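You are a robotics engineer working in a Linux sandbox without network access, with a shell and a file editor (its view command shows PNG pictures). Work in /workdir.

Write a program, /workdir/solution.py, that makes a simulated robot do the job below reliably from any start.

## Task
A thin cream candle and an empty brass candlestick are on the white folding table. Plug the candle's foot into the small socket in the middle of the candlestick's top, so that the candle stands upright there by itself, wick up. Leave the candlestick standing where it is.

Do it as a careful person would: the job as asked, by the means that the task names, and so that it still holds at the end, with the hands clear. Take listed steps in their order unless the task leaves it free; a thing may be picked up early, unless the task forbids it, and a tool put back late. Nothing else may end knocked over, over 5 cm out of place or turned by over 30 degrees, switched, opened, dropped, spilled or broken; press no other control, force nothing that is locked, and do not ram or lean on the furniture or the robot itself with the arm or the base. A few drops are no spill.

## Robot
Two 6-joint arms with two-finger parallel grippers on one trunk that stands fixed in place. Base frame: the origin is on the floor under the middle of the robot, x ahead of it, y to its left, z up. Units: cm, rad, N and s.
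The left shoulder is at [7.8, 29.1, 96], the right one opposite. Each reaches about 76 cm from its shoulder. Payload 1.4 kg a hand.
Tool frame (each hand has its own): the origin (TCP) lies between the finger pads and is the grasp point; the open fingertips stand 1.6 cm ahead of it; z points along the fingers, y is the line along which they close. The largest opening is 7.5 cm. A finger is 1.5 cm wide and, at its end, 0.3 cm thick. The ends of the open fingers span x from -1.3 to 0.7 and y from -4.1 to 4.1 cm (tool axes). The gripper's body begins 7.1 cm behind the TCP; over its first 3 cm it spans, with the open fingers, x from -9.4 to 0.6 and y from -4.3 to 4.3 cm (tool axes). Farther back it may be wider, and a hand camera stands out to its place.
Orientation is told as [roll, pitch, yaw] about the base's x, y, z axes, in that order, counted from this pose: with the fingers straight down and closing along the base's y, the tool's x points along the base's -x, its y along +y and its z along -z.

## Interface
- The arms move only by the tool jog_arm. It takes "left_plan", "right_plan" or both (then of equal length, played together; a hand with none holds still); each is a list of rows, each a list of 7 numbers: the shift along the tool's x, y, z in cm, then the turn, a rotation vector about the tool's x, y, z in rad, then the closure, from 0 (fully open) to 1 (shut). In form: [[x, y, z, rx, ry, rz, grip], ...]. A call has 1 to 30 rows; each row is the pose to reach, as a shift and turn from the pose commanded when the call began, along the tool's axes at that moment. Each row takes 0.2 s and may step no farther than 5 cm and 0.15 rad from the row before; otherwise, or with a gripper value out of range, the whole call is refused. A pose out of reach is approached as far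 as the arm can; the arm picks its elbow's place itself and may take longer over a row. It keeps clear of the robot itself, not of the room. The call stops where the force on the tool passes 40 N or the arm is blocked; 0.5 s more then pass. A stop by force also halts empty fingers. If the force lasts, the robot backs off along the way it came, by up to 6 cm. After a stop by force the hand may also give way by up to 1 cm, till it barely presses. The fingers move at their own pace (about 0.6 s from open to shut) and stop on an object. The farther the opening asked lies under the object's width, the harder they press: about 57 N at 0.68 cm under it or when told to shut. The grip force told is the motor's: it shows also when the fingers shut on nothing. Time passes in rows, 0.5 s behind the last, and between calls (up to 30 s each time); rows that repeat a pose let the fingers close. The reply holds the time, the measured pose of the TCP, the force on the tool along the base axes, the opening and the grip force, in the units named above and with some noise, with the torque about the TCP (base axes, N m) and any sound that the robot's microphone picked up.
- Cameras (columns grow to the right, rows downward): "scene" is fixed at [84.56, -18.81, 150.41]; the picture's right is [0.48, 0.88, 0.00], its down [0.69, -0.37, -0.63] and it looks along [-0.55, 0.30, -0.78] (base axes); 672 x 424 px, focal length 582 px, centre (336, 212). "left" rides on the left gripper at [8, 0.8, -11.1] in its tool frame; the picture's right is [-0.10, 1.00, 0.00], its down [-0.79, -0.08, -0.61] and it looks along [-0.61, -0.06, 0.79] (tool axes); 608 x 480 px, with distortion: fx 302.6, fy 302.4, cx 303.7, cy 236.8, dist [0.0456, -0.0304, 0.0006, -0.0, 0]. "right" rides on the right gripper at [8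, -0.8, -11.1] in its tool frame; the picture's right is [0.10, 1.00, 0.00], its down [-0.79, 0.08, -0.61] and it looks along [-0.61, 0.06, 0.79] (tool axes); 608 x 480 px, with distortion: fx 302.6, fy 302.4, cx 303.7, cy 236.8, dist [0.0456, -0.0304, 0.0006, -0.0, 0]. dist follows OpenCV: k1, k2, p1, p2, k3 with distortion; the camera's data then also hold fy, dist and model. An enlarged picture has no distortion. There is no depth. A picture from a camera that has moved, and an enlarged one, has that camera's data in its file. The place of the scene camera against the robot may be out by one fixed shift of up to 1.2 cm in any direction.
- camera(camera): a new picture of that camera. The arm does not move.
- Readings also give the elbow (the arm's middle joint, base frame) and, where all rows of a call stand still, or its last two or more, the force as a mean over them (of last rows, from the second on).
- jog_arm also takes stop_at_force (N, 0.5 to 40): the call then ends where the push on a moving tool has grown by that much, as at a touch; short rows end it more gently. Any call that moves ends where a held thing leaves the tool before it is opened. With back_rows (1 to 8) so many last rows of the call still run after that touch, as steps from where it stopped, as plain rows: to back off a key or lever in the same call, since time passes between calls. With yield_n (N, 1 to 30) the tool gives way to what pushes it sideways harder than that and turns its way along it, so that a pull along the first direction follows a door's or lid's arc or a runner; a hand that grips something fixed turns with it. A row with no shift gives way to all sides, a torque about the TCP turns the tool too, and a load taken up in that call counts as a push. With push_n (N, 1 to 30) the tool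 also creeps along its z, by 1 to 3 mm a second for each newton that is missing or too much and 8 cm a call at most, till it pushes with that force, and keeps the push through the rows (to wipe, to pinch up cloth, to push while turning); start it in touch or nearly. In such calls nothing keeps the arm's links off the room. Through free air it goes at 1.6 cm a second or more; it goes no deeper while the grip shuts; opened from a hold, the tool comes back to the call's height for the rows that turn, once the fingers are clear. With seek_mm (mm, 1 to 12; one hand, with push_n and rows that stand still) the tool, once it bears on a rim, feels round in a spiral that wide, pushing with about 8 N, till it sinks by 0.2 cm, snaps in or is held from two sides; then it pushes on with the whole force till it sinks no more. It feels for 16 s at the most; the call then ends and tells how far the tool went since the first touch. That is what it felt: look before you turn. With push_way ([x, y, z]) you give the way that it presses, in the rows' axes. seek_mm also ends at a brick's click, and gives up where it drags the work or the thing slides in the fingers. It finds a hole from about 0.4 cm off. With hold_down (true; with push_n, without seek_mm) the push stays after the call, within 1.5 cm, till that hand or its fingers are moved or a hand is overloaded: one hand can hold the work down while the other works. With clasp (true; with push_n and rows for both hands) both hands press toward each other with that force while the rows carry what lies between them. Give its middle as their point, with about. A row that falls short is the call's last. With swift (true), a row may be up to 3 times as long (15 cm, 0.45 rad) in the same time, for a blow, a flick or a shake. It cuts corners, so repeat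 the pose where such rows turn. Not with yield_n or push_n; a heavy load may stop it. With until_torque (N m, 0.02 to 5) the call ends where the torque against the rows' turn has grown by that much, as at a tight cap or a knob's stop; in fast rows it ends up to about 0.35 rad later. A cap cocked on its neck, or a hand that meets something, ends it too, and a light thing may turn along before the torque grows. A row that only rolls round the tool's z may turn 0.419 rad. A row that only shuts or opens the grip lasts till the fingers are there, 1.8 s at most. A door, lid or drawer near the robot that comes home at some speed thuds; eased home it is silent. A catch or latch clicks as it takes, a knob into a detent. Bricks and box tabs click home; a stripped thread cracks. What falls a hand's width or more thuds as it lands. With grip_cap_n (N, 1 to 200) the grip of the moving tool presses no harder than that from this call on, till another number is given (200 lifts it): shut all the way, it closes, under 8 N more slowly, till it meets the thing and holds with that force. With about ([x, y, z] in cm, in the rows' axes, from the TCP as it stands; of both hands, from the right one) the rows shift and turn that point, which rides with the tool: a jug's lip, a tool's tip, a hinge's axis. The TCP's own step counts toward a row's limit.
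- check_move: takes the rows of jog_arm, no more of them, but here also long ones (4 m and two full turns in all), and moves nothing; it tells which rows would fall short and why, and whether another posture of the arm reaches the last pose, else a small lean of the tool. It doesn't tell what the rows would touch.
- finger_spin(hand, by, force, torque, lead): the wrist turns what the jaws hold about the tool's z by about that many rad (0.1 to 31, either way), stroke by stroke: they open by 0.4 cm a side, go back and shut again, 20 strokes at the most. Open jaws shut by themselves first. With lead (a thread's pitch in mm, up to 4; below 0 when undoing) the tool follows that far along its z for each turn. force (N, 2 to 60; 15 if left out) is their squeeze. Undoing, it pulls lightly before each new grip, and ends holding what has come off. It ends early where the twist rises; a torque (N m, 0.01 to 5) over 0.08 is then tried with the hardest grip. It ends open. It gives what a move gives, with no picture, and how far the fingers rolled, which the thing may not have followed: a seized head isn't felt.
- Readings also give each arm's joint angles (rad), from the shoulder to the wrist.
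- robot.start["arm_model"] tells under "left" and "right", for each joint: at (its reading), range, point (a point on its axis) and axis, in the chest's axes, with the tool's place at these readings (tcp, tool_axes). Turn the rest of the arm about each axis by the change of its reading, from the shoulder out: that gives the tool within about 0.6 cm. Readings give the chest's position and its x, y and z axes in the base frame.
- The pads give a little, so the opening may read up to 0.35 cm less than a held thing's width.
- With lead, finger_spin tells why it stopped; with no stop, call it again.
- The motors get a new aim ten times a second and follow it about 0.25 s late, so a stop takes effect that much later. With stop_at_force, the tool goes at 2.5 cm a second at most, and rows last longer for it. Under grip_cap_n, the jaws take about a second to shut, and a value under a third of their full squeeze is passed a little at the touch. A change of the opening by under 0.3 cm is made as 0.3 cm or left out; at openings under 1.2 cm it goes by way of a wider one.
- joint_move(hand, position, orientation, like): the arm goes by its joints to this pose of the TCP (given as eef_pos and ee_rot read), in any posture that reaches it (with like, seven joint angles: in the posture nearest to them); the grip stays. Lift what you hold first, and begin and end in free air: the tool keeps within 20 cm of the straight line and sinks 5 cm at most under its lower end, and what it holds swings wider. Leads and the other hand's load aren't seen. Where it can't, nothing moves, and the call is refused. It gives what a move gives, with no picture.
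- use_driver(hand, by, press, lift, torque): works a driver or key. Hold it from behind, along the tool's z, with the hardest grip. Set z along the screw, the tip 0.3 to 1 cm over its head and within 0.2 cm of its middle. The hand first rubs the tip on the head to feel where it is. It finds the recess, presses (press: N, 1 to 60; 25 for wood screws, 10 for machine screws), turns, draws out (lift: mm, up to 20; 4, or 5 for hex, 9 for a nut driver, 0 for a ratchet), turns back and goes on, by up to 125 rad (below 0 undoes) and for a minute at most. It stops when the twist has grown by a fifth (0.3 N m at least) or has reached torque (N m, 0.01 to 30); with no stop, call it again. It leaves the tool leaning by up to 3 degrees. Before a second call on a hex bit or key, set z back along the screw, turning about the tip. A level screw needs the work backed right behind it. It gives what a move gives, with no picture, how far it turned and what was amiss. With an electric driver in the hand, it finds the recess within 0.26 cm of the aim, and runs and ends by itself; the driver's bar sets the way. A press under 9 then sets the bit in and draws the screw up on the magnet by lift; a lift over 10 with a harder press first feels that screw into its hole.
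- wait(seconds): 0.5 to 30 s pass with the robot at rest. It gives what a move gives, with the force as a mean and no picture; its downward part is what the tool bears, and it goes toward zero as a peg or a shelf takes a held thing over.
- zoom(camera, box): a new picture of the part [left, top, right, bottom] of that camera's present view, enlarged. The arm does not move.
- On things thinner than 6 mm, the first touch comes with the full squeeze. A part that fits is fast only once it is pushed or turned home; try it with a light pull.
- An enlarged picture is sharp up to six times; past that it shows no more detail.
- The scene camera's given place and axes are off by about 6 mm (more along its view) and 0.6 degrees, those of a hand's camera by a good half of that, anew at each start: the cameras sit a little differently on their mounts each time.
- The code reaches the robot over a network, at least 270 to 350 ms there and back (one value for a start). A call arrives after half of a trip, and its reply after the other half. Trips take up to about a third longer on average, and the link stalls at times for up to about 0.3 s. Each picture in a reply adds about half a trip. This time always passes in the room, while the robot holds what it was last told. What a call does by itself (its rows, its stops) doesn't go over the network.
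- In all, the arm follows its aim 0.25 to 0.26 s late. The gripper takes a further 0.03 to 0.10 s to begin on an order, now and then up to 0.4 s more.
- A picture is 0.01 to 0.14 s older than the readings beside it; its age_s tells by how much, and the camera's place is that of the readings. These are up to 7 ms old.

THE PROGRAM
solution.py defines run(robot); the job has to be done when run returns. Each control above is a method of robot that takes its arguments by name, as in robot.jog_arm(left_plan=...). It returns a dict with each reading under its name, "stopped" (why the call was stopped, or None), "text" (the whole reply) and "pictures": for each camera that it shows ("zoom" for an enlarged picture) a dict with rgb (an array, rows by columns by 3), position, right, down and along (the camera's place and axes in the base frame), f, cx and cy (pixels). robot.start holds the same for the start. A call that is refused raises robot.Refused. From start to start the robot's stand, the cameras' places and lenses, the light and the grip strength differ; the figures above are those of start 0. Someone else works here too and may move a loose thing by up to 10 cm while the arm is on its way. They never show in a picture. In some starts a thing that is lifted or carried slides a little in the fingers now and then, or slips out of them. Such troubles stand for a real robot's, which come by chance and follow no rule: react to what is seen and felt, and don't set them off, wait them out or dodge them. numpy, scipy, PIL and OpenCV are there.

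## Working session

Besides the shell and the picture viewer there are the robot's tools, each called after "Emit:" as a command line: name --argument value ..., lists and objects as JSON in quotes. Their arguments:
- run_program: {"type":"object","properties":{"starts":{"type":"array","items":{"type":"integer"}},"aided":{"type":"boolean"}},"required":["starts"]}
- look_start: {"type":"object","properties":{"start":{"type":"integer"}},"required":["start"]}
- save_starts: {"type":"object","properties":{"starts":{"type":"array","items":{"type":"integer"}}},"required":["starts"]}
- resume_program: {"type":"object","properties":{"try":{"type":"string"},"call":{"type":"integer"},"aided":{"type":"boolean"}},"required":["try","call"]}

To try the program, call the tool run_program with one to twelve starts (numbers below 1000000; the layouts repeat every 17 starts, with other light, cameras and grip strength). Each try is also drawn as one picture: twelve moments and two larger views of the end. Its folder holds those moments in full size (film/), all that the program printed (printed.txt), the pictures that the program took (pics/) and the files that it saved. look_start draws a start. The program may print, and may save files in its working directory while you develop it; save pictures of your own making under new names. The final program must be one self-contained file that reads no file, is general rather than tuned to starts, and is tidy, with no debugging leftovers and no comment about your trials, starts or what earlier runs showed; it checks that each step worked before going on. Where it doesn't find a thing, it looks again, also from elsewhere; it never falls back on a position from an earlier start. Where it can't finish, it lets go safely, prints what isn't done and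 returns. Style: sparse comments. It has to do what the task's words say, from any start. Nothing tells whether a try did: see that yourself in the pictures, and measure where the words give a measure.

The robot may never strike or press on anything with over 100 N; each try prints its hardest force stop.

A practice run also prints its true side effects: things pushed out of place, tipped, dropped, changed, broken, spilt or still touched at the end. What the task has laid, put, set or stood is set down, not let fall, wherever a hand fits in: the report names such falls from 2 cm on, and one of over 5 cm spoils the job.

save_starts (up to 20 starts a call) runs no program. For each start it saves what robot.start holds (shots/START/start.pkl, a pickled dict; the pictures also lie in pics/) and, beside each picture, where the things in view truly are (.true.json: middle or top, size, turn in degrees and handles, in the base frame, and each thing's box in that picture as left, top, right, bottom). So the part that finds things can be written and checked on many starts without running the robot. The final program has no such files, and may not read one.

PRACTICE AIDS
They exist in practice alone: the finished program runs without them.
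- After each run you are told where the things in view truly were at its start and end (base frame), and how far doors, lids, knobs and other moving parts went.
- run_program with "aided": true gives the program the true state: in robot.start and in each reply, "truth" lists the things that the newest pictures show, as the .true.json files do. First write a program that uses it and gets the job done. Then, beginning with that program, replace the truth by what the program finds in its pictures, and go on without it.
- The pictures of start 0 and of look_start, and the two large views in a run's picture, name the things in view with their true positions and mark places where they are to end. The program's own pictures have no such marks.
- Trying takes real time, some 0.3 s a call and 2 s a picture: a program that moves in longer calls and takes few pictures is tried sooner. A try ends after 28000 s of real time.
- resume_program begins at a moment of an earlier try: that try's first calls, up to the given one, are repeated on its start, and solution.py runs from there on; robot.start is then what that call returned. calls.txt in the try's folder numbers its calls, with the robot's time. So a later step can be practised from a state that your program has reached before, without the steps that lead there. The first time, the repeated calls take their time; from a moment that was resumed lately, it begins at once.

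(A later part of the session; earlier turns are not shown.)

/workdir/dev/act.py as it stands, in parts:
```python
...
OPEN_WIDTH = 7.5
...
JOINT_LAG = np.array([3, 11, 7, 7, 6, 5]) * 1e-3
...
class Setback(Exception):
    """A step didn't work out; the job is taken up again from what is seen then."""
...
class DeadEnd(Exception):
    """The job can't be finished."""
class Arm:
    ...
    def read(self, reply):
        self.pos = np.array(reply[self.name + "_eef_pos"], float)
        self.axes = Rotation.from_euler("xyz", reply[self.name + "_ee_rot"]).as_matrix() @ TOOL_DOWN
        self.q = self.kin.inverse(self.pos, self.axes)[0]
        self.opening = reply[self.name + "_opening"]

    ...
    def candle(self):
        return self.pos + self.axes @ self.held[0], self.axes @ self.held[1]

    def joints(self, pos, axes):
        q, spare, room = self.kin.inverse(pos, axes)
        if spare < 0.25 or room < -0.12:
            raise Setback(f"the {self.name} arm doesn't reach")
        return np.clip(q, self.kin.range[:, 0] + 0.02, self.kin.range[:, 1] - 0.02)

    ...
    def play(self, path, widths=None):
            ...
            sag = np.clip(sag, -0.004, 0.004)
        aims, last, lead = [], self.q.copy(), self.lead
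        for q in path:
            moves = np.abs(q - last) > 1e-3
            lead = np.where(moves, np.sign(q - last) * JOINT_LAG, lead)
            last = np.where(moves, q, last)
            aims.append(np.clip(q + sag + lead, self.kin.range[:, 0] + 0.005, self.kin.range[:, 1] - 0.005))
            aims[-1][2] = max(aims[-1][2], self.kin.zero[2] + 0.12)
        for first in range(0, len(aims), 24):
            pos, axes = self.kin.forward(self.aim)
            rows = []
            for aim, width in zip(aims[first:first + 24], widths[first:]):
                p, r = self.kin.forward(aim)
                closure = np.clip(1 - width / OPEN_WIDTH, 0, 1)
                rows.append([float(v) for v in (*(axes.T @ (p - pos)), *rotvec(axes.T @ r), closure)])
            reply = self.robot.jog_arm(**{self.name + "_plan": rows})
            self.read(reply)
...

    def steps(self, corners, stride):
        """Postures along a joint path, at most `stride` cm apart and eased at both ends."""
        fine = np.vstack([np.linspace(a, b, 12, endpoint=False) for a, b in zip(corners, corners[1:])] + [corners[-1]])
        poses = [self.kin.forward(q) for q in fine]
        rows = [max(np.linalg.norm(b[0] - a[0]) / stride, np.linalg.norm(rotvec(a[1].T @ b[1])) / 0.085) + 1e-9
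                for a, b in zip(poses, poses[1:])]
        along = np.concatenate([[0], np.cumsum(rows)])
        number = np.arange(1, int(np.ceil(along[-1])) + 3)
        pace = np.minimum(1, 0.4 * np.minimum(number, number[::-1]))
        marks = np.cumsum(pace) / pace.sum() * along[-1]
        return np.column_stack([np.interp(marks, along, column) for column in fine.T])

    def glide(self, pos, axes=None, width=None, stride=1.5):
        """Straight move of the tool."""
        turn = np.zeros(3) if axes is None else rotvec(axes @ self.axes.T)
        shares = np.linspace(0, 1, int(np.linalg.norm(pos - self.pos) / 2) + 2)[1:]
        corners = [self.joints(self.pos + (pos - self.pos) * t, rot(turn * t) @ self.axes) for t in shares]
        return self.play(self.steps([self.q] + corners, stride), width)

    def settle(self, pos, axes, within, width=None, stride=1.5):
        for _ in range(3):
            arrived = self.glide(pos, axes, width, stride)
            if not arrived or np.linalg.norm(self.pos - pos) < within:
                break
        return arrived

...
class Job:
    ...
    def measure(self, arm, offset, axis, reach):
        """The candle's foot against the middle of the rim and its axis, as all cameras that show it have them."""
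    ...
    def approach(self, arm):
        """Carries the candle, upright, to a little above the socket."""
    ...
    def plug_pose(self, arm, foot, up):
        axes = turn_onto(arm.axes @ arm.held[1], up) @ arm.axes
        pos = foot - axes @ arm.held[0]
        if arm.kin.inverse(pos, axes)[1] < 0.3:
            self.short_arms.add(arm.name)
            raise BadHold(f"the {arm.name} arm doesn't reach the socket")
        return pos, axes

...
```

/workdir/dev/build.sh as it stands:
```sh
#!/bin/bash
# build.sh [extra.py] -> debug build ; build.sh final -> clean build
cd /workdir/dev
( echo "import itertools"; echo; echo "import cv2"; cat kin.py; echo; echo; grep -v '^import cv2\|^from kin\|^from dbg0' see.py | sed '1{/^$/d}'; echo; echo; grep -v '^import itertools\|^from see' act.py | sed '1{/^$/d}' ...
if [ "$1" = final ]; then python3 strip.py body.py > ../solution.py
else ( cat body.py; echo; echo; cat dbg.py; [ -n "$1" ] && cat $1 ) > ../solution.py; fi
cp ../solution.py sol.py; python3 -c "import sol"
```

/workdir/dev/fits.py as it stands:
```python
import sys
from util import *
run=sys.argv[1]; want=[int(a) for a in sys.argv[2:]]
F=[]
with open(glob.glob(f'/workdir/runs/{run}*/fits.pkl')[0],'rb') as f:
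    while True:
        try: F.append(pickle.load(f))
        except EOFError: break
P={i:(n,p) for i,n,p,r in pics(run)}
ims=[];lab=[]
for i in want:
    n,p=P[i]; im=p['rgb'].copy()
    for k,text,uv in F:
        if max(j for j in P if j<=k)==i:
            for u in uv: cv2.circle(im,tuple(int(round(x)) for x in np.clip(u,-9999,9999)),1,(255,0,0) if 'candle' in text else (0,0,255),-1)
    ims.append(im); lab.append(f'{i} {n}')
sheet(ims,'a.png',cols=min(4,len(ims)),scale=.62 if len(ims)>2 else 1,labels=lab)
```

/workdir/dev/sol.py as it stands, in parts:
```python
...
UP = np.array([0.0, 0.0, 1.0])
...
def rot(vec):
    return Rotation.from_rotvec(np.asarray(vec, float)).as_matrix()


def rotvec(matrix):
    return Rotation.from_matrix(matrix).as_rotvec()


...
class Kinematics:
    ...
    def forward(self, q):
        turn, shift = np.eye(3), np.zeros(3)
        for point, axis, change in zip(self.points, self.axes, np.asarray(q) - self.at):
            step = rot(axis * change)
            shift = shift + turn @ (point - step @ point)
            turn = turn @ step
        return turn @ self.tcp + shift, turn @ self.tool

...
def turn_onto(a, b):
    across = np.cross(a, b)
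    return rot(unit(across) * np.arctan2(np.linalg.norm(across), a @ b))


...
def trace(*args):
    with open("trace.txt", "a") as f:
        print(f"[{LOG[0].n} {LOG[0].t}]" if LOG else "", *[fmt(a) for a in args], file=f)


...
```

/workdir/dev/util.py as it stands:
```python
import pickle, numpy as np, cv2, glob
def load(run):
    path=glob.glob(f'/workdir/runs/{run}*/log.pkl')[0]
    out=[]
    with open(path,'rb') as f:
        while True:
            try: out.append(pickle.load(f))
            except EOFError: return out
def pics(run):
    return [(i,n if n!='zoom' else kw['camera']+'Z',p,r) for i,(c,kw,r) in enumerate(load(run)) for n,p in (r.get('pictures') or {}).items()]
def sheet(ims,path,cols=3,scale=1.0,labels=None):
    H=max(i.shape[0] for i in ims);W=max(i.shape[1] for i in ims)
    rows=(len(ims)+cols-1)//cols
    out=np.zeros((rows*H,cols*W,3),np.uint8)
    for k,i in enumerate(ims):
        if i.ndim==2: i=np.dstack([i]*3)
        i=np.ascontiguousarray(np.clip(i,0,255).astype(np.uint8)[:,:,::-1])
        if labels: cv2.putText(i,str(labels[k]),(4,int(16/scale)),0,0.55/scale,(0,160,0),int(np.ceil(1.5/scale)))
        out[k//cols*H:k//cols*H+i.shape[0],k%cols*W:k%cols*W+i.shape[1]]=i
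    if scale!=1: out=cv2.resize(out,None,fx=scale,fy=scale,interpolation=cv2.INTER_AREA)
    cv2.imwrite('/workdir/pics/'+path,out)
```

```bash
cd /workdir/dev; sed -i "s/^c,A=cam(st\['pictures'\]\[h\]); m=.*/st0=load('008_start3')[0][2]; p0,R0=pose(st0,h); c,A=cam(st0['pictures'][h]); m=(R0.T@(c-p0),R0.T@A)/" lag2.py
python3 - <<'EOF'
from util import *
st=load('009_start3')[0][2]; print([k for k in st])
EOF
cat > stair.sh <<'EOF'
python3 lag2.py $1 right $2 $3 | awk '/row/{r=$0} /READ/{split(r,a," "); printf "%s cmd %4d %4d %4d %4d %4d %4d (%5.2f %5.2f %5.2f) | q %4d %4d %4d %4d %4d %4d (%5.2f %5.2f %5.2f)\n",$1,a[3],a[4],a[5],a[6],a[7],a[8],a[9],a[10],a[11],$3,$4,$5,$6,$7,$8,$9,$10,$11}'
EOF
bash stair.sh 009_start3 0 100
```

```text
['stopped', 'text', 't', 'left_eef_pos', 'left_ee_rot', 'left_force', 'left_torque', 'left_opening', 'left_gripper_force', 'left_joint angles', 'left_elbow', 'right_eef_pos', 'right_ee_rot', 'right_force', 'right_torque', 'right_opening', 'right_gripper_force', 'right_joint angles', 'right_elbow', 'chest position', 'chest axes', '3.57 times; it has an f, cx and cy of its own', 'pictures', 'arm_model']
1 cmd    0    0    0    0    0    0 ( 0.00  0.00  0.00) | q    0   26  -53   20   -1    1 ( 0.26  0.14  0.19)
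2 cmd    0    0    0    0    0    0 ( 0.00  0.00  0.00) | q    0   26  -53   20   -1    1 ( 0.25  0.14  0.17)
3 cmd    0    0    0    0    0    0 ( 0.00  0.00  0.00) | q    0   26  -53   20   -1    1 ( 0.25  0.15  0.14)
4 cmd    0    0    0    0    0    0 ( 0.00  0.00  0.00) | q    0   27  -53   20   -1    1 ( 0.25  0.17  0.13)
5 cmd    0   -3   12   -9    0    0 (-0.02 -0.01 -0.15) | q   -2   24  -34   16   -1   -1 ( 0.17  0.07 -0.56)
6 cmd    0   -7   25  -18    0    0 (-0.04 -0.03 -0.30) | q   -2   20  -22    9   -1   -1 ( 0.17  0.05 -0.76)
7 cmd    0  -10   36  -27    0    0 (-0.06 -0.04 -0.44) | q    0   19   -4    1   -1   -1 ( 0.10  0.06 -1.20)
8 cmd    0  -12   47  -35    0    0 (-0.08 -0.06 -0.59) | q    0   19   -1   -3   -1    1 ( 0.04  0.10 -1.26)
9 cmd    0  -15   58  -43    0    0 (-0.09 -0.07 -0.74) | q    0   15   18  -15   -1   -1 ( 0.04  0.08 -1.66)
10 cmd    0  -17   69  -52    0    0 (-0.11 -0.09 -0.89) | q    0   13   30  -24   -1   -1 ( 0.00  0.06 -1.88)
11 cmd    0  -20   79  -60    0    0 (-0.13 -0.10 -1.04) | q    0   10   50  -39   -1    1 (-0.04  0.06 -2.27)
12 cmd    0  -22   89  -67    0    0 (-0.15 -0.12 -1.18) | q    0   10   57  -43   -1   -1 (-0.06 -0.00 -2.43)
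13 cmd    0  -24   99  -75    0    0 (-0.17 -0.13 -1.33) | q    0    8   62  -48   -1   -1 (-0.04  0.02 -2.55)
14 cmd    0  -26  108  -83    0    0 (-0.19 -0.15 -1.48) | q    0    8   69  -53   -1   -1 (-0.06 -0.00 -2.68)
15 cmd    0  -27  118  -90    0    0 (-0.21 -0.16 -1.63) | q    2    7   83  -66   -1   -1 (-0.14  0.05 -2.94)
16 cmd    0  -29  127  -98    0    0 (-0.23 -0.18 -1.78) | q    2    5   88  -69   -1   -1 (-0.11  0.02 -3.08)
17 cmd    0  -31  136 -105    0    0 (-0.25 -0.19 -1.92) | q    0    1  116  -90   -1   -1 (-0.21 -0.05 -3.69)
18 cmd    0  -32  144 -112    0    0 (-0.27 -0.21 -2.07) | q    2    1  125  -95   -1   -1 (-0.23 -0.02 -3.95)
19 cmd    0  -31  136 -105    0    0 (-0.25 -0.19 -1.92) | q    0    1  123  -95   -1   -1 (-0.20 -0.06 -3.92)
20 cmd    0  -29  127  -98    0    0 (-0.23 -0.18 -1.78) | q    2    5  118  -92   -1   -1 (-0.22  0.03 -3.88)
21 cmd    0  -27  118  -90    0    0 (-0.21 -0.16 -1.63) | q    2    3  114  -92   -1   -1 (-0.18 -0.02 -3.69)
22 cmd    0  -26  108  -83    0    0 (-0.19 -0.15 -1.48) | q    2    3  113  -90   -1   -1 (-0.18 -0.02 -3.69)
23 cmd    0  -24   99  -75    0    0 (-0.17 -0.13 -1.33) | q    2    5  109  -85   -1   -1 (-0.18 -0.00 -3.61)
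24 cmd    0  -22   89  -67    0    0 (-0.15 -0.12 -1.18) | q    2    7   74  -60   -1   -1 (-0.07  0.03 -2.75)
25 cmd    0  -20   79  -60    0    0 (-0.13 -0.10 -1.04) | q    2    8   71  -57   -1   -1 (-0.08  0.04 -2.77)
26 cmd    0  -17   69  -52    0    0 (-0.11 -0.09 -0.89) | q    2   10   62  -48   -1   -1 (-0.10  0.09 -2.58)
27 cmd    0  -15   58  -43    0    0 (-0.09 -0.07 -0.74) | q    2   10   57  -46   -1   -1 (-0.06  0.10 -2.47)
28 cmd    0  -12   47  -35    0    0 (-0.08 -0.06 -0.59) | q    2   12   44  -36   -1   -1 (-0.03  0.11 -2.16)
29 cmd    0  -10   36  -27    0    0 (-0.06 -0.04 -0.44) | q    2   15   17  -18   -1   -1 (-0.02  0.16 -1.55)
30 cmd    0   -7   25  -18    0    0 (-0.04 -0.03 -0.30) | q    2   17   15  -17   -1   -1 ( 0.00  0.15 -1.57)
31 cmd    0   -3   12   -9    0    0 (-0.02 -0.01 -0.15) | q    2   19    6   -8   -1   -1 ( 0.04  0.15 -1.41)
32 cmd    0    0    0    0    0    0 ( 0.00  0.00  0.00) | q    0   22  -17    6   -1   -1 ( 0.06  0.17 -0.95)
33 cmd    0  -10   18   -8    0    0 (-0.08 -0.06  0.02) | q    0   17   -8    1   -1   -1 ( 0.03  0.14 -0.93)
34 cmd    0  -19   35  -16    0    0 (-0.16 -0.12  0.03) | q    0   12   15   -8   -1   -1 (-0.01  0.05 -1.47)
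35 cmd    0  -28   52  -24    0    0 (-0.24 -0.17  0.05) | q    2   12   18  -10   -1   -1 (-0.08  0.06 -1.54)
36 cmd    0  -36   68  -31    0    0 (-0.32 -0.23  0.06) | q    0    0   48  -18   -3   -1 (-0.20 -0.04 -1.85)
37 cmd    0  -45   83  -39    0    0 (-0.40 -0.29  0.08) | q    2    0   50  -18   -1   -1 (-0.22 -0.06 -1.94)
38 cmd    0  -53   98  -45    0    0 (-0.48 -0.35  0.10) | q    0  -11   69  -25   -1   -1 (-0.32 -0.15 -2.03)
39 cmd    0  -61  113  -52    0    0 (-0.56 -0.40  0.11) | q    2  -14   74  -27   -1   -1 (-0.37 -0.15 -2.01)
40 cmd    0  -69  127  -58    0    0 (-0.64 -0.46  0.13) | q    0  -25   97  -38   -1   -1 (-0.49 -0.26 -2.08)
41 cmd    0  -76  141  -64    0    0 (-0.72 -0.52  0.14) | q    2  -34  111  -43   -1   -1 (-0.61 -0.30 -1.92)
42 cmd    0  -84  154  -70    0    0 (-0.80 -0.58  0.16) | q    2  -41  121  -46   -1   -1 (-0.66 -0.33 -1.91)
43 cmd    0  -91  167  -76    0    0 (-0.88 -0.63  0.18) | q    2  -55  151  -62   -1   -1 (-0.79 -0.43 -2.03)
44 cmd    0  -98  180  -82    0    0 (-0.96 -0.69  0.19) | q    2  -53  151  -62   -1   -1 (-0.80 -0.43 -2.04)
45 cmd    0  -91  167  -76    0    0 (-0.88 -0.63  0.18) | q    2  -55  151  -62   -1   -1 (-0.80 -0.43 -2.04)
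46 cmd    0  -84  154  -70    0    0 (-0.80 -0.58  0.16) | q    2  -53  151  -62   -1   -1 (-0.80 -0.42 -2.05)
47 cmd    0  -76  141  -64    0    0 (-0.72 -0.52  0.14) | q    2  -49  128  -55   -3   -1 (-0.66 -0.35 -1.46)
48 cmd    0  -69  127  -58    0    0 (-0.64 -0.46  0.13) | q    2  -48  118  -53   -1   -1 (-0.61 -0.32 -1.13)
49 cmd    0  -61  113  -52    0    0 (-0.56 -0.40  0.11) | q    2  -46  104  -48   -1   -1 (-0.53 -0.24 -0.71)
50 cmd    0  -53   98  -45    0    0 (-0.48 -0.35  0.10) | q    0  -39   81  -39   -3   -1 (-0.39 -0.22 -0.25)
51 cmd    0  -45   83  -39    0    0 (-0.40 -0.29  0.08) | q    0  -32   67  -34   -3   -1 (-0.33 -0.15 -0.18)
52 cmd    0  -36   68  -31    0    0 (-0.32 -0.23  0.06) | q    2  -20   44  -25   -1   -1 (-0.20 -0.03 -0.20)
53 cmd    0  -28   52  -24    0    0 (-0.24 -0.17  0.05) | q    2  -20   44  -25   -1   -1 (-0.20 -0.03 -0.18)
54 cmd    0  -19   35  -16    0    0 (-0.16 -0.12  0.03) | q    2  -14   29  -17   -1   -1 (-0.19  0.03 -0.11)
55 cmd    0  -10   18   -8    0    0 (-0.08 -0.06  0.02) | q    2   -7   13   -8   -1   -1 (-0.10  0.05 -0.03)
56 cmd    0    0    0    0    0    0 ( 0.00  0.00  0.00) | q    2    8  -13    4   -1   -1 ( 0.01  0.15 -0.13)
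57 cmd    2    0    0    0    2    0 (-0.06  0.08 -0.00) | q    2    8  -13    3   -1   -1 ( 0.01  0.15 -0.09)
58 cmd    3    0    0    0    3    1 (-0.12  0.16 -0.00) | q    4   13  -24    9   -1   -1 (-0.01  0.27 -0.06)
59 cmd    5    0    0    0    5    1 (-0.18  0.24 -0.00) | q    4   13  -27   13   -1   -1 (-0.06  0.32  0.02)
60 cmd    7    0    0    0    7    1 (-0.23  0.32 -0.00) | q    5   12  -25   11   -1   -1 (-0.12  0.39 -0.00)
61 cmd    9    0    0    0    8    1 (-0.29  0.41 -0.00) | q    7   12  -25   11    1   -1 (-0.19  0.47 -0.00)
62 cmd   10    0    0    0   10    2 (-0.35  0.49 -0.00) | q    9   10  -20    9    1   -1 (-0.24  0.51  0.05)
63 cmd   12    0    0    0   12    2 (-0.41  0.57 -0.00) | q    9   13  -27   13    3   -1 (-0.25  0.55 -0.04)
64 cmd   14    0   -1    0   14    2 (-0.47  0.65 -0.00) | q   11   17  -34   16    4   -1 (-0.28  0.68 -0.03)
65 cmd   12    0    0    0   12    2 (-0.41  0.57 -0.00) | q   11   17  -36   16    4   -1 (-0.28  0.67  0.02)
66 cmd   10    0    0    0   10    2 (-0.35  0.49 -0.00) | q   11   20  -41   20    3   -1 (-0.23  0.65  0.02)
67 cmd    9    0    0    0    8    1 (-0.29  0.41 -0.00) | q   11   20  -41   20    3   -1 (-0.24  0.65  0.02)
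68 cmd    7    0    0    0    7    1 (-0.23  0.32 -0.00) | q    9   19  -39   18    3   -1 (-0.21  0.58  0.04)
69 cmd    5    0    0    0    5    1 (-0.18  0.24 -0.00) | q    9   20  -39   18    3   -1 (-0.21  0.58 -0.01)
70 cmd    3    0    0    0    3    1 (-0.12  0.16 -0.00) | q    7   24  -48   25    3   -1 (-0.09  0.49  0.02)
71 cmd    2    0    0    0    2    0 (-0.06  0.08 -0.00) | q    5   22  -45   23    1   -1 (-0.07  0.42 -0.06)
72 cmd    0    0    0    0    0    0 ( 0.00  0.00  0.00) | q    5   19  -39   20    1   -1 (-0.09  0.41 -0.03)
```

```bash
cd /workdir/dev; python3 - <<'EOF'
s=open('act.py').read()
old=s[s.index("        for first in range(0, len(aims), 24):"):s.index("    def steps(self")]
new='''        arrived = self.send(aims, widths)
        self.lead = np.clip(self.aim - self.q - sag, -JOINT_LAG, JOINT_LAG) * arrived
        return arrived

    def send(self, aims, widths):
        for first in range(0, len(aims), 24):
            pos, axes = self.kin.forward(self.aim)
            rows = []
            for aim, width in zip(aims[first:first + 24], widths[first:]):
                p, r = self.kin.forward(aim)
                closure = np.clip(1 - width / OPEN_WIDTH, 0, 1)
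                rows.append([float(v) for v in (*(axes.T @ (p - pos)), *rotvec(axes.T @ r), closure)])
            reply = self.robot.jog_arm(**{self.name + "_plan": rows})
            self.read(reply)
            cut_short = reply["stopped"] or any("out of reach" in key for key in reply)
            self.aim, self.width = self.q.copy() if cut_short else aim, width
            trace(self.name, "cut short", reply["stopped"], [v for k, v in reply.items() if "out of reach" in k]) if cut_short else 0
            if self.held is not None and width == 0 and self.opening < 1.5:
                self.held = None
                raise Setback("the candle slipped out of the fingers")
            if cut_short:
                return False
        return True

    def nudge(self, shift, turn):
        """A small plain change of the command: a shift, and a turn about the held candle's foot."""
        pos, axes = self.kin.forward(self.aim)
        foot = pos + axes @ self.held[0] + shift
        axes = rot(turn) @ axes
        arrived = self.send([self.joints(foot - axes @ self.held[0], axes)], [0])
        self.lead = np.clip(self.aim - self.q, -JOINT_LAG, JOINT_LAG)
        return arrived

'''
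s=s.replace(old,new)
open('act.py','w').write(s)
EOF
cat > x2.py <<'EOF'

def servo(arm, rim, up, height, tries=14):
    for _ in range(tries):
        foot, axis = arm.candle()
        error = rim + UP * height - foot
        aside = np.linalg.norm(error[:2])
        if aside < 0.04 and error[2] > -0.15:
            return
        drop = np.clip(0.5 * error[2], -0.25, 0) if error[2] < 0 or aside < 0.1 else 0.5 * error[2]
        turn = np.cross(axis, up)
        arm.nudge(np.array([*(0.8 * error[:2]), drop]), 0.5 * turn * (np.linalg.norm(turn) > 0.012))
        trace("   servo", arm.candle()[0] - rim, np.degrees(turn))


def peck(arm, rim, up):
    pressed = 0
    for _ in range(16):
        foot, axis = arm.candle()
        error = rim - foot
        if error[2] > 0.45:
            return True
        touching = error[2] > -0.05
        pressed += 0.15 * touching
        if pressed > 0.8:
            return False
        arm.nudge(np.array([*(0.7 * error[:2] * (not touching)), -0.15]), np.zeros(3))
        trace("   peck", arm.candle()[0] - rim)
    return False


def plug(self, arm):
    self.approach(arm)
    rim, up, reach = self.rim, UP, 3.0
    def update(rim, up, reach):
        foot, read_axis = arm.candle()
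        offset, axis, misfit, doubt = self.measure(arm, foot - rim, turn_onto(up, UP) @ read_axis, reach)
        foot, read_axis = arm.candle()
        trace("RIM", foot - offset)
        return foot - offset, turn_onto(axis, UP) @ read_axis
    rim, up = update(rim, up, 3.0)
    arm.settle(*self.plug_pose(arm, rim + UP * 1.6, up), 0.3, stride=0.6)
    rim, up = update(rim, up, 1.0)
    for bias in ((0, 0), (0.1, 0), (-0.1, 0), (0, 0.1), (0, -0.1), (0.2, 0), (-0.2, 0), (0, 0.2), (0, -0.2), (0, 0)):
        bias = np.array([*bias, 0])
        servo(arm, rim + bias, up, 0.5)
        rim, up = update(rim, up, 1.0)
        servo(arm, rim + bias, up, 0.4)
        ok = peck(arm, rim + bias, up)
        trace("RESULT", bias, ok)
        if not ok:
            update(rim, up, 1.0)
        arm.glide(*self.plug_pose(arm, rim + UP * 1.2, up), stride=0.5)
    raise DeadEnd("test")
Job.plug = plug
EOF
./build.sh x2.py
```

```text
(no output)
```

Emit:
run_program --starts '[3,2]' --aided true

```text
start 3: the program ran to its end; ended at 728 s after 584 calls; force stops 0; side effects: none; picture: runs/010_start3/film.png
truly, at the start (base frame, cm): wax candle middle [60.0, -0.8, 77.0], turned 0.0 degrees; brass candlestick middle [67.0, 13.0, 83.3], turned 0.0 degrees
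truly, at the end (base frame, cm): wax candle middle [50.3, -6.7, 77.0], turned -130.0 degrees; brass candlestick middle [67.0, 13.0, 83.3], turned -2.0 degrees
Trying again: can't see the candle in the fingers
Trying again: this hold doesn't serve for the socket
Trying again: can't see the candle in the fingers
Trying again: can't see the candle in the fingers
Trying again: can't see the candle in the fingers
Trying again: can't see the candle in the fingers
Trying again: can't see the candle in the fingers
Trying again: can't see the candle in the fingers
Trying again: can't see the candle in the fingers
Trying again: can't see the candle in the fingers
Trying again: can't see the candle in the fingers
Trying again: can't see the candle in the fingers
Not done, the candle isn't plugged into the candlestick: can't see the candle in the fingers

start 2: the program ran to its end; ended at 397 s after 245 calls; force stops 0; side effects: candlestick tipped; candlestick was pushed out of place; picture: runs/010_start2/film.png
truly, at the start (base frame, cm): wax candle middle [65.0, -5.8, 77.0], turned 0.0 degrees; brass candlestick middle [72.0, 8.0, 83.3], turned 0.0 degrees
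truly, at the end (base frame, cm): wax candle middle [54.0, 19.4, 77.0], turned 171.0 degrees; brass candlestick middle [63.7, -16.6, 78.5], turned 42.0 degrees
Trying again: can't see the candle in the fingers
Trying again: the right arm doesn't reach the socket
Trying again: the candlestick isn't where it was
Trying again: the candlestick isn't where it was
Trying again: the candlestick isn't where it was
Trying again: the candlestick isn't where it was
Trying again: the candlestick isn't where it was
Trying again: the candlestick isn't where it was
Trying again: the candlestick isn't where it was
Trying again: the candlestick isn't where it was
Trying again: the candlestick isn't where it was
Not done, the candle isn't plugged into the candlestick: the candlestick isn't where it was
```

```bash
cd /workdir/runs; grep -v "fit \|sighting" 010_start2/trace.txt | sed -n '10,150p' | cut -c1-150
```

```text
[19 29.6] travel left [58.2  19.27 96.23] 6.27 0 (3.00 3.00)
[21 34.6] travel right [65.49  4.23 98.7 ] 0.78 0 (3.00 3.00)
[24 43.2] held ([4.54 0.07 2.24] [-0.99 -0.01 -0.14]) depth 1.61 1.85
[28 47.7] held ([4.55 0.05 2.19] [-0.99 -0.01 -0.11]) depth 1.66 1.85
[30 47.7] measure [-0.08 -0.72  3.08] [-1.17  3.92] (0.55 0.13)
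[30 47.7] RIM [71.92  8.7  90.97]
[32 51.7] held ([4.55 0.05 2.2 ] [-0.99 -0.01 -0.12]) depth 1.65 1.85
[34 51.7] measure [-0.05  0.08  1.4 ] [0.08 0.46] (0.64 0.04)
[34 51.7] RIM [72.03  8.57 91.03]
[35 54.9]    servo [0.09 0.03 1.2 ] [ 0.46 -0.08 -0.02]
[36 56.0]    servo [0.02 0.   0.53] [ 0.2   0.11 -0.  ]
[37 56.0] held ([4.55 0.05 2.2 ] [-0.99 -0.01 -0.12]) depth 1.64 1.85
[39 56.0] measure [-0.01  0.01  0.6 ] [0.06 0.6 ] (0.47 0.06)
[39 56.0] RIM [72.    8.58 91.07]
[40 59.2]    servo [ 0.05 -0.    0.44] [ 0.6  -0.06 -0.02]
[41 60.2]    servo [ 0.05 -0.04  0.24] [ 0.5  -0.14 -0.03]
[42 61.3]    servo [-0.01 -0.04 -0.02] [ 0.49 -0.14 -0.03]
[43 62.3]    servo [-0.01 -0.04 -0.04] [ 0.58 -0.3  -0.04]
[44 63.4]    servo [-0.07  0.06 -0.11] [ 0.6  -0.29 -0.04]
[45 64.4]    servo [-0.02 -0.03 -0.07] [ 0.63 -0.41 -0.05]
[46 65.5]    peck [-0.01 -0.04 -0.08]
[47 66.6]    peck [ 0.06 -0.02  0.03]
[48 67.7]    peck [ 0.01 -0.04 -0.27]
[49 68.9]    peck [ 0.01 -0.04 -0.3 ]
[50 69.9]    peck [ 0.05 -0.01 -0.32]
[50 69.9] RESULT [0 0 0] False
[51 69.9] held ([3.97 0.04 2.1 ] [-0.99 -0.01 -0.1 ]) depth 1.68 1.85
[53 69.9] measure [-0.07 -0.1   0.28] [0.04 0.52] (6.26 0.06)
[53 69.9] RIM [72.06  8.63 91.07]
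[55 74.9]    servo [-0.09 -0.08  0.04] [ 0.27 -0.57 -0.04]
[56 75.9]    servo [-0.07  0.03  0.22] [ 0.15 -0.68 -0.05]
[57 77.0]    servo [-0.01  0.03  0.36] [-0.01 -0.34 -0.02]
[59 79.3] SETBACK can't see the candle in the fingers
[61 83.9] travel left [ 35.66  25.45 103.  ] 5.86 0 (3.00 3.00)
[65 87.1] held ([4.54 0.05 2.28] [-0.99 -0.01 -0.14]) depth 1.63 1.85
[65 87.1] travel left [58.19 19.29 96.23] 5.70 0 (3.00 3.00)
[67 92.9] travel right [65.51  4.22 98.71] 1.58 0 (3.00 3.00)
[69 95.2] held ([4.54 0.05 2.26] [-0.99 -0.01 -0.14]) depth 1.62 1.85
[73 100.0] held ([4.55 0.04 2.2 ] [-0.99 -0.01 -0.12]) depth 1.63 1.85
[75 100.0] measure [ 0.07 -0.8   3.07] [-1.15  3.4 ] (0.57 0.12)
[75 100.0] RIM [71.88  8.82 90.96]
[77 104.0] held ([4.55 0.04 2.21] [-0.99 -0.01 -0.12]) depth 1.64 1.85
[79 104.0] measure [-0.04  0.19  1.51] [0.42 0.2 ] (0.65 0.04)
[79 104.0] RIM [71.91  8.81 91.04]
[80 107.2]    servo [0.06 0.1  1.19] [ 0.2  -0.42 -0.03]
[81 108.3]    servo [-0.02 -0.08  0.14] [ 0.   -0.33 -0.02]
[82 109.5]    servo [-0.1   0.19 -0.03] [ 0.31 -0.88 -0.06]
[83 110.5]    servo [ 0.01 -0.01  0.02] [ 0.07 -0.39 -0.03]
[84 110.5] held ([4.26 0.03 2.15] [-0.99 -0.01 -0.11]) depth 1.67 1.85
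[86 110.5] measure [-0.13  0.12  0.28] [0.37 0.32] (3.42 0.06)
[86 110.5] RIM [71.99  8.71 91.13]
[87 113.9]    servo [-0.02  0.01  0.23] [ 0.31 -0.37 -0.03]
[88 114.9]    peck [-0.02  0.02  0.25]
[89 116.0]    peck [-0.02  0.01  0.24]
[90 117.0]    peck [-0.01  0.01  0.23]
[91 118.1]    peck [0.05 0.03 0.2 ]
[92 119.1]    peck [0.07 0.07 0.17]
[93 120.2]    peck [0.16 0.08 0.17]
[94 121.3]    peck [0.22 0.13 0.21]
[95 122.3]    peck [0.17 0.12 0.24]
[96 123.4]    peck [0.09 0.04 0.21]
[97 124.5]    peck [ 0.04 -0.01  0.2 ]
[98 125.5]    peck [ 0.03 -0.    0.16]
[99 126.5]    peck [ 0.04 -0.01  0.12]
[100 127.6]    peck [0.04 0.04 0.12]
[101 128.7]    peck [0.06 0.01 0.13]
[102 129.7]    peck [0.04 0.03 0.13]
[103 130.8]    peck [0.06 0.05 0.11]
[103 130.8] RESULT [0 0 0] False
[104 130.8] held ([4.23 0.03 2.21] [-0.97 -0.   -0.24]) depth 1.15 1.85
[106 130.8] measure [0.02 0.13 0.25] [-3.47 -1.25] (2.66 0.06)
[106 130.8] RIM [72.01  8.66 91.11]
[106 130.8] SETBACK the right arm doesn't reach the socket
[108 137.6] travel left [ 35.66  25.45 103.  ] 5.39 0 (3.00 3.00)
[109 140.9] lay 514 (19.83 20.26 20.71)
[109 140.9] travel right [55.17 -9.46 81.61] 1.62 0 (3.00 3.00)
[113 159.1] lower 0.12 0.82
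[115 162.0]    truth (((56.10 -8.20 77.30) 93 (75.60 78.90)) ((64.10 -15.80 78.50) 98 (72.50 84.40)))
[116 165.6] travel right [ 35.66 -25.45 103.  ] 7.40 0 (3.00 3.00)
[121 173.3] travel right [ 32.23 -15.43 105.  ] 24.61 0 (3.00 3.00)
[124 178.6] travel left [ 32.23  15.43 105.  ] 14.02 0 (3.00 3.00)
[127 183.1] survey [ 63.8  -15.89  90.7 ] ([ 58.3  -10.16  77.  ] [-0.71  0.71  0.  ] True)
[127 183.1] grasp True left inf
[127 183.1] grasp False right 7.29
[127 183.1] travel right [53.17 -5.93 85.76] 4.91 0 (3.00 3.00)
[132 192.4] hover 6.29 (4.75 0.21 -0.07 1) [ 58.55 -11.17  77.44] [-0.67  0.74 -0.06]
[134 197.1] pick 2.60 [ 58.57 -11.41  77.5 ] [-0.66  0.74 -0.08] [0.19 0.09 3.67]
[138 203.1] pick 0.70 [ 58.42 -11.07  77.52] [-0.67  0.74 -0.05] [-0.13 -0.3   1.4 ]
[142 212.8] held ([5.52 0.03 1.93] [-0.99  0.   -0.11]) depth 1.32 1.89
[142 212.8] marks ((0.47 0.02) (False False))
[142 212.8] lay 411 (21.77 23.08 23.70)
[142 212.8] travel right [53.05  3.43 81.78] 0.96 1 (3.00 3.00)
[146 231.5] lower 0.47 0.74
[147 233.2] lower 0.66 0.08
[148 234.8] lower 0.10 -0.02
[150 237.9]    truth (((54.20 5.30 77.00) 90 (75.60 78.40)) ((63.70 -16.60 78.50) 98 (72.50 84.50)))
[151 241.6] travel right [ 35.66 -25.45 103.  ] 5.95 0 (3.00 3.00)
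[155 246.9] survey [ 62.63 -16.9   90.7 ] ([52.95  9.67 77.  ] [ 0.21 -0.98  0.  ] True)
[155 246.9] grasp True left 10.61
[155 246.9] travel left [52.78  7.59 85.54] 7.39 0 (3.00 3.00)
[159 253.9] hover 11.35 (4.30 -0.26 0.07 1) [53.24 10.24 76.71] [ 0.19 -0.98 -0.01]
[162 259.6] pick 2.60 [53.16 10.08 76.99] [ 0.18 -0.98 -0.02] [-0.12 -0.19  3.43]
[164 262.0] pick 0.70 [53.16  9.96 76.98] [ 0.18 -0.98 -0.02] [-0.2  -0.09  1.43]
[168 270.9] held ([ 4.43 -0.04 -0.06] [-0.97 -0.    0.26]) depth 1.12 1.87
[168 270.9] marks ((0.06 0.03) (False True))
[168 270.9] travel right [ 48.38 -26.69  96.35] 11.86 0 (3.00 3.00)
[172 274.4] SETBACK the candlestick isn't where it was
[172 274.4] travel right [ 35.66 -25.45 103.  ] 11.88 0 (3.00 3.00)
[176 279.7] held ([ 4.44 -0.03 -0.09] [-0.97 -0.    0.26]) depth 1.10 1.87
[176 279.7] travel right [ 48.4  -26.71  96.35] 11.86 0 (3.00 3.00)
[180 285.0] SETBACK the candlestick isn't where it was
[180 285.0] travel right [ 35.66 -25.45 103.  ] 11.88 0 (3.00 3.00)
[184 290.4] held ([ 4.43 -0.04 -0.07] [-0.97 -0.    0.26]) depth 1.11 1.87
[184 290.4] travel right [ 48.44 -26.74  96.35] 11.86 0 (3.00 3.00)
[188 295.8] SETBACK the candlestick isn't where it was
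[188 295.8] travel right [ 35.66 -25.45 103.  ] 11.79 0 (3.00 3.00)
[192 301.2] held ([ 4.43 -0.04 -0.07] [-0.97 -0.    0.26]) depth 1.12 1.87
[192 301.2] travel right [ 48.44 -26.74  96.35] 11.86 0 (3.00 3.00)
[196 306.5] SETBACK the candlestick isn't where it was
[196 306.5] travel right [ 35.66 -25.45 103.  ] 11.86 0 (3.00 3.00)
[200 311.8] held ([ 4.43 -0.04 -0.05] [-0.97 -0.    0.26]) depth 1.13 1.87
[200 311.8] travel right [ 48.38 -26.7   96.35] 11.86 0 (3.00 3.00)
[204 317.0] SETBACK the candlestick isn't where it was
[204 317.0] travel right [ 35.66 -25.45 103.  ] 11.82 0 (3.00 3.00)
[208 322.4] held ([ 4.43 -0.04 -0.06] [-0.97 -0.    0.26]) depth 1.12 1.87
[208 322.4] travel right [ 48.35 -26.67  96.35] 11.86 0 (3.00 3.00)
[212 327.7] SETBACK the candlestick isn't where it was
[212 327.7] travel right [ 35.66 -25.45 103.  ] 11.66 0 (3.00 3.00)
[216 333.1] held ([ 4.43 -0.04 -0.03] [-0.97 -0.    0.26]) depth 1.13 1.87
[216 333.1] travel right [ 48.41 -26.72  96.35] 11.86 0 (3.00 3.00)
[219 338.4] SETBACK the candlestick isn't where it was
[219 338.4] travel right [ 35.66 -25.45 103.  ] 11.67 0 (3.00 3.00)
[223 343.1] held ([ 4.43 -0.04 -0.06] [-0.97 -0.    0.26]) depth 1.12 1.87
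[223 343.1] travel right [ 48.44 -26.73  96.35] 11.86 0 (3.00 3.00)
[226 348.3] SETBACK the candlestick isn't where it was
[226 348.3] travel right [ 35.66 -25.45 103.  ] 11.64 0 (3.00 3.00)
[230 352.9] held ([ 4.44 -0.04 -0.08] [-0.97 -0.    0.26]) depth 1.11 1.87
[230 352.9] travel right [ 48.41 -26.71  96.35] 11.86 0 (3.00 3.00)
[234 358.1] SETBACK the candlestick isn't where it was
[234 358.1] travel right [ 35.66 -25.45 103.  ] 11.72 0 (3.00 3.00)
[235 363.5] lay 1114 (6.13 6.65 6.67)
```

View /workdir/runs/010_start2/film.png

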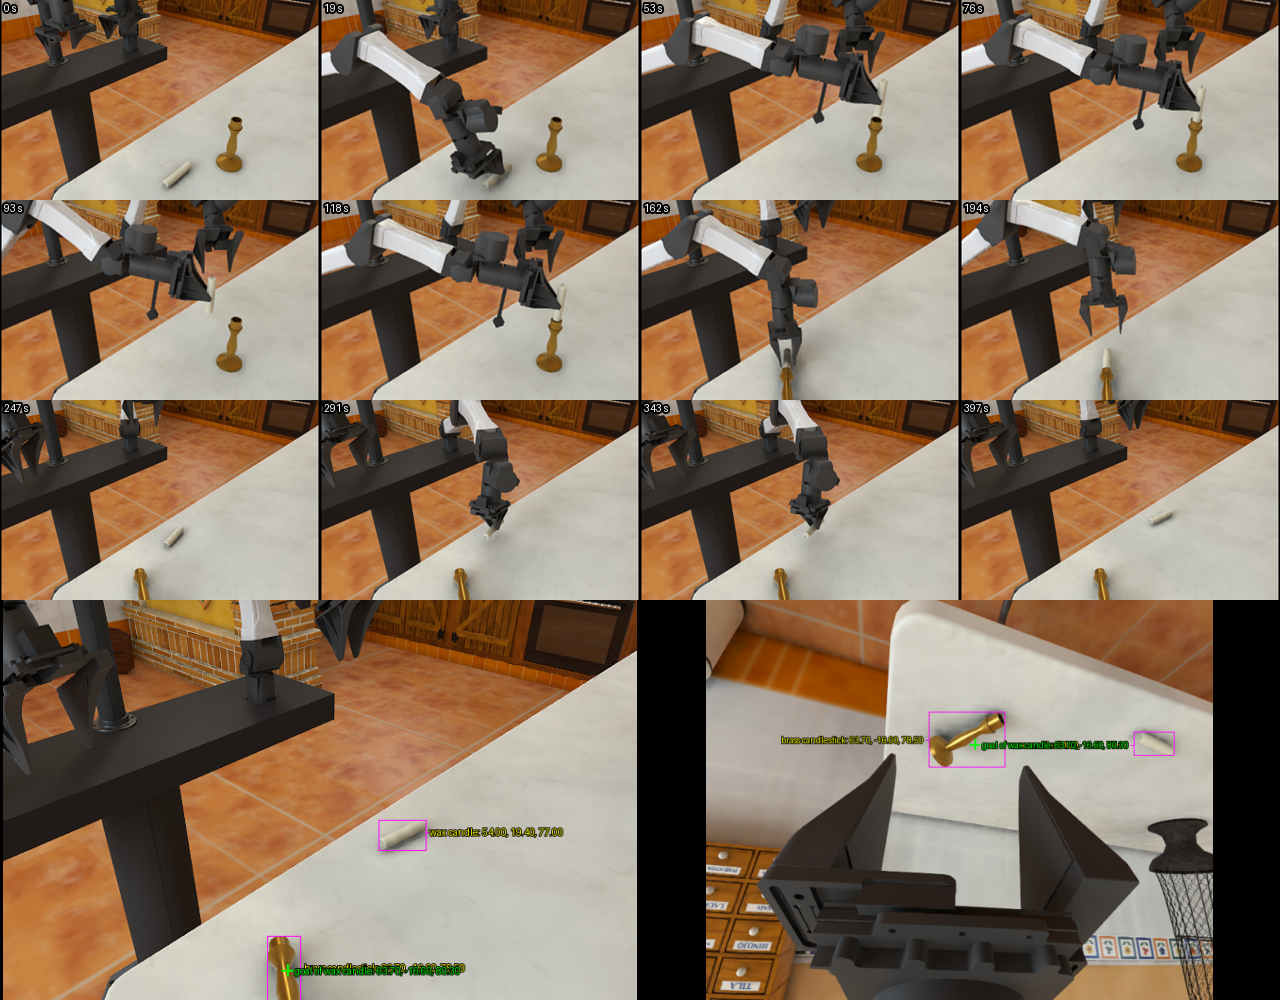

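```bash
cd /workdir/dev; python3 fits.py 010_start2 37 51 84 104 39 53 86 106; python3 - <<'EOF'
from util import *
L=load('010_start2')
for i in list(range(86,114)):
    n,kw,r=L[i]
    if n=='jog_arm' and 'right_plan' in kw: print(i,len(kw['right_plan']),np.round(kw['right_plan'][-1][:3],2),r['right_eef_pos'],r['right_force'],r['stopped'],[ (k,v) for k,v in r.items() if 'sound' in k or 'reach' in k])
for i in (51,53,84,86,104,106):
    print(i,[(t['centre'],t['tilt'],t['foot_top_z']) for t in L[i][2]['truth']])
EOF
```

```text
87 1 [-0.06 -0.13  0.03] [70.77, 7.65, 95.86] [-10.2, -6.1, -1.7] None []
88 1 [ 0.16 -0.02  0.03] [70.77, 7.66, 95.88] [-4.5, -2.5, -0.8] None []
89 1 [ 0.16 -0.03  0.03] [70.77, 7.65, 95.87] [-3.0, -1.9, 0.0] None []
90 1 [ 0.16 -0.03  0.03] [70.78, 7.65, 95.86] [-0.9, -0.3, 0.1] None []
91 1 [ 0.16 -0.02  0.02] [70.81, 7.66, 95.82] [7.0, 4.0, 0.9] None []
92 1 [ 0.17 -0.02 -0.02] [70.82, 7.69, 95.79] [2.7, 2.3, 1.1] None []
93 1 [ 0.17 -0.03 -0.05] [70.87, 7.68, 95.77] [5.8, 2.5, 1.7] None []
94 1 [ 0.18 -0.01 -0.1 ] [70.87, 7.69, 95.78] [8.3, 5.2, 0.1] None []
95 1 [ 0.18 -0.01 -0.16] [70.79, 7.66, 95.8] [11.8, 7.3, 0.8] None []
96 1 [ 0.18 -0.02 -0.12] [70.69, 7.58, 95.76] [11.5, 8.7, -0.5] None []
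97 1 [ 0.17 -0.01 -0.05] [70.62, 7.52, 95.74] [8.2, 4.4, 0.1] None []
98 1 [0.16 0.   0.  ] [70.62, 7.52, 95.7] [7.6, 4.5, 1.8] None []
99 1 [ 0.16 -0.    0.01] [70.62, 7.51, 95.66] [5.8, 4.3, 0.6] None []
100 1 [ 0.17  0.01 -0.  ] [70.61, 7.55, 95.65] [7.0, 5.4, 1.1] None []
101 1 [ 0.17 -0.02 -0.02] [70.6, 7.51, 95.65] [7.1, 3.7, 1.2] None []
102 1 [ 0.17 -0.   -0.02] [70.57, 7.52, 95.64] [6.8, 4.7, 1.1] None []
103 1 [ 0.16 -0.02 -0.01] [70.57, 7.53, 95.62] [7.1, 4.5, 0.4] None []
107 5 [-3.83  0.24 -0.29] [70.25, 7.29, 95.47] [-2.7, -1.9, -1.7] None []
108 9 [ 1.78 -0.02 -6.95] [64.34, 3.84, 95.47] [6.4, 3.7, -1.8] None []
110 24 [15.01 -7.32 -9.1 ] [57.64, -6.72, 81.47] [-9.4, -6.4, 0.3] None []
111 8 [ 0.89  3.91 -0.83] [54.38, -9.44, 80.8] [-4.5, -3.6, -1.1] None []
112 4 [ 0.79 -1.37  2.1 ] [55.66, -9.06, 79.05] [-7.8, -3.5, -0.2] None []
113 5 [-0.09  0.14  1.1 ] [55.9, -9.09, 78.93] [-3.5, -0.7, 2.3] None []
51 [([72.0, 8.0, 95.2], 0, [90.4, 100.0]), ([72.0, 8.0, 83.3], 0, [76.0, 90.7])]
53 [([72.0, 8.0, 95.2], 0, [90.4, 100.0]), ([72.0, 8.0, 83.3], 0, [76.0, 90.7])]
84 [([71.9, 8.2, 95.5], 1, [90.7, 100.3]), ([72.0, 8.0, 83.3], 0, [76.0, 90.7])]
86 [([71.9, 8.2, 95.5], 1, [90.7, 100.3]), ([72.0, 8.0, 83.3], 0, [76.0, 90.7])]
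104 [([71.8, 8.0, 95.5], 4, [90.6, 100.3]), ([72.0, 8.0, 83.3], 0, [76.0, 90.7])]
106 [([71.8, 8.0, 95.5], 4, [90.6, 100.3]), ([72.0, 8.0, 83.3], 0, [76.0, 90.7])]
```

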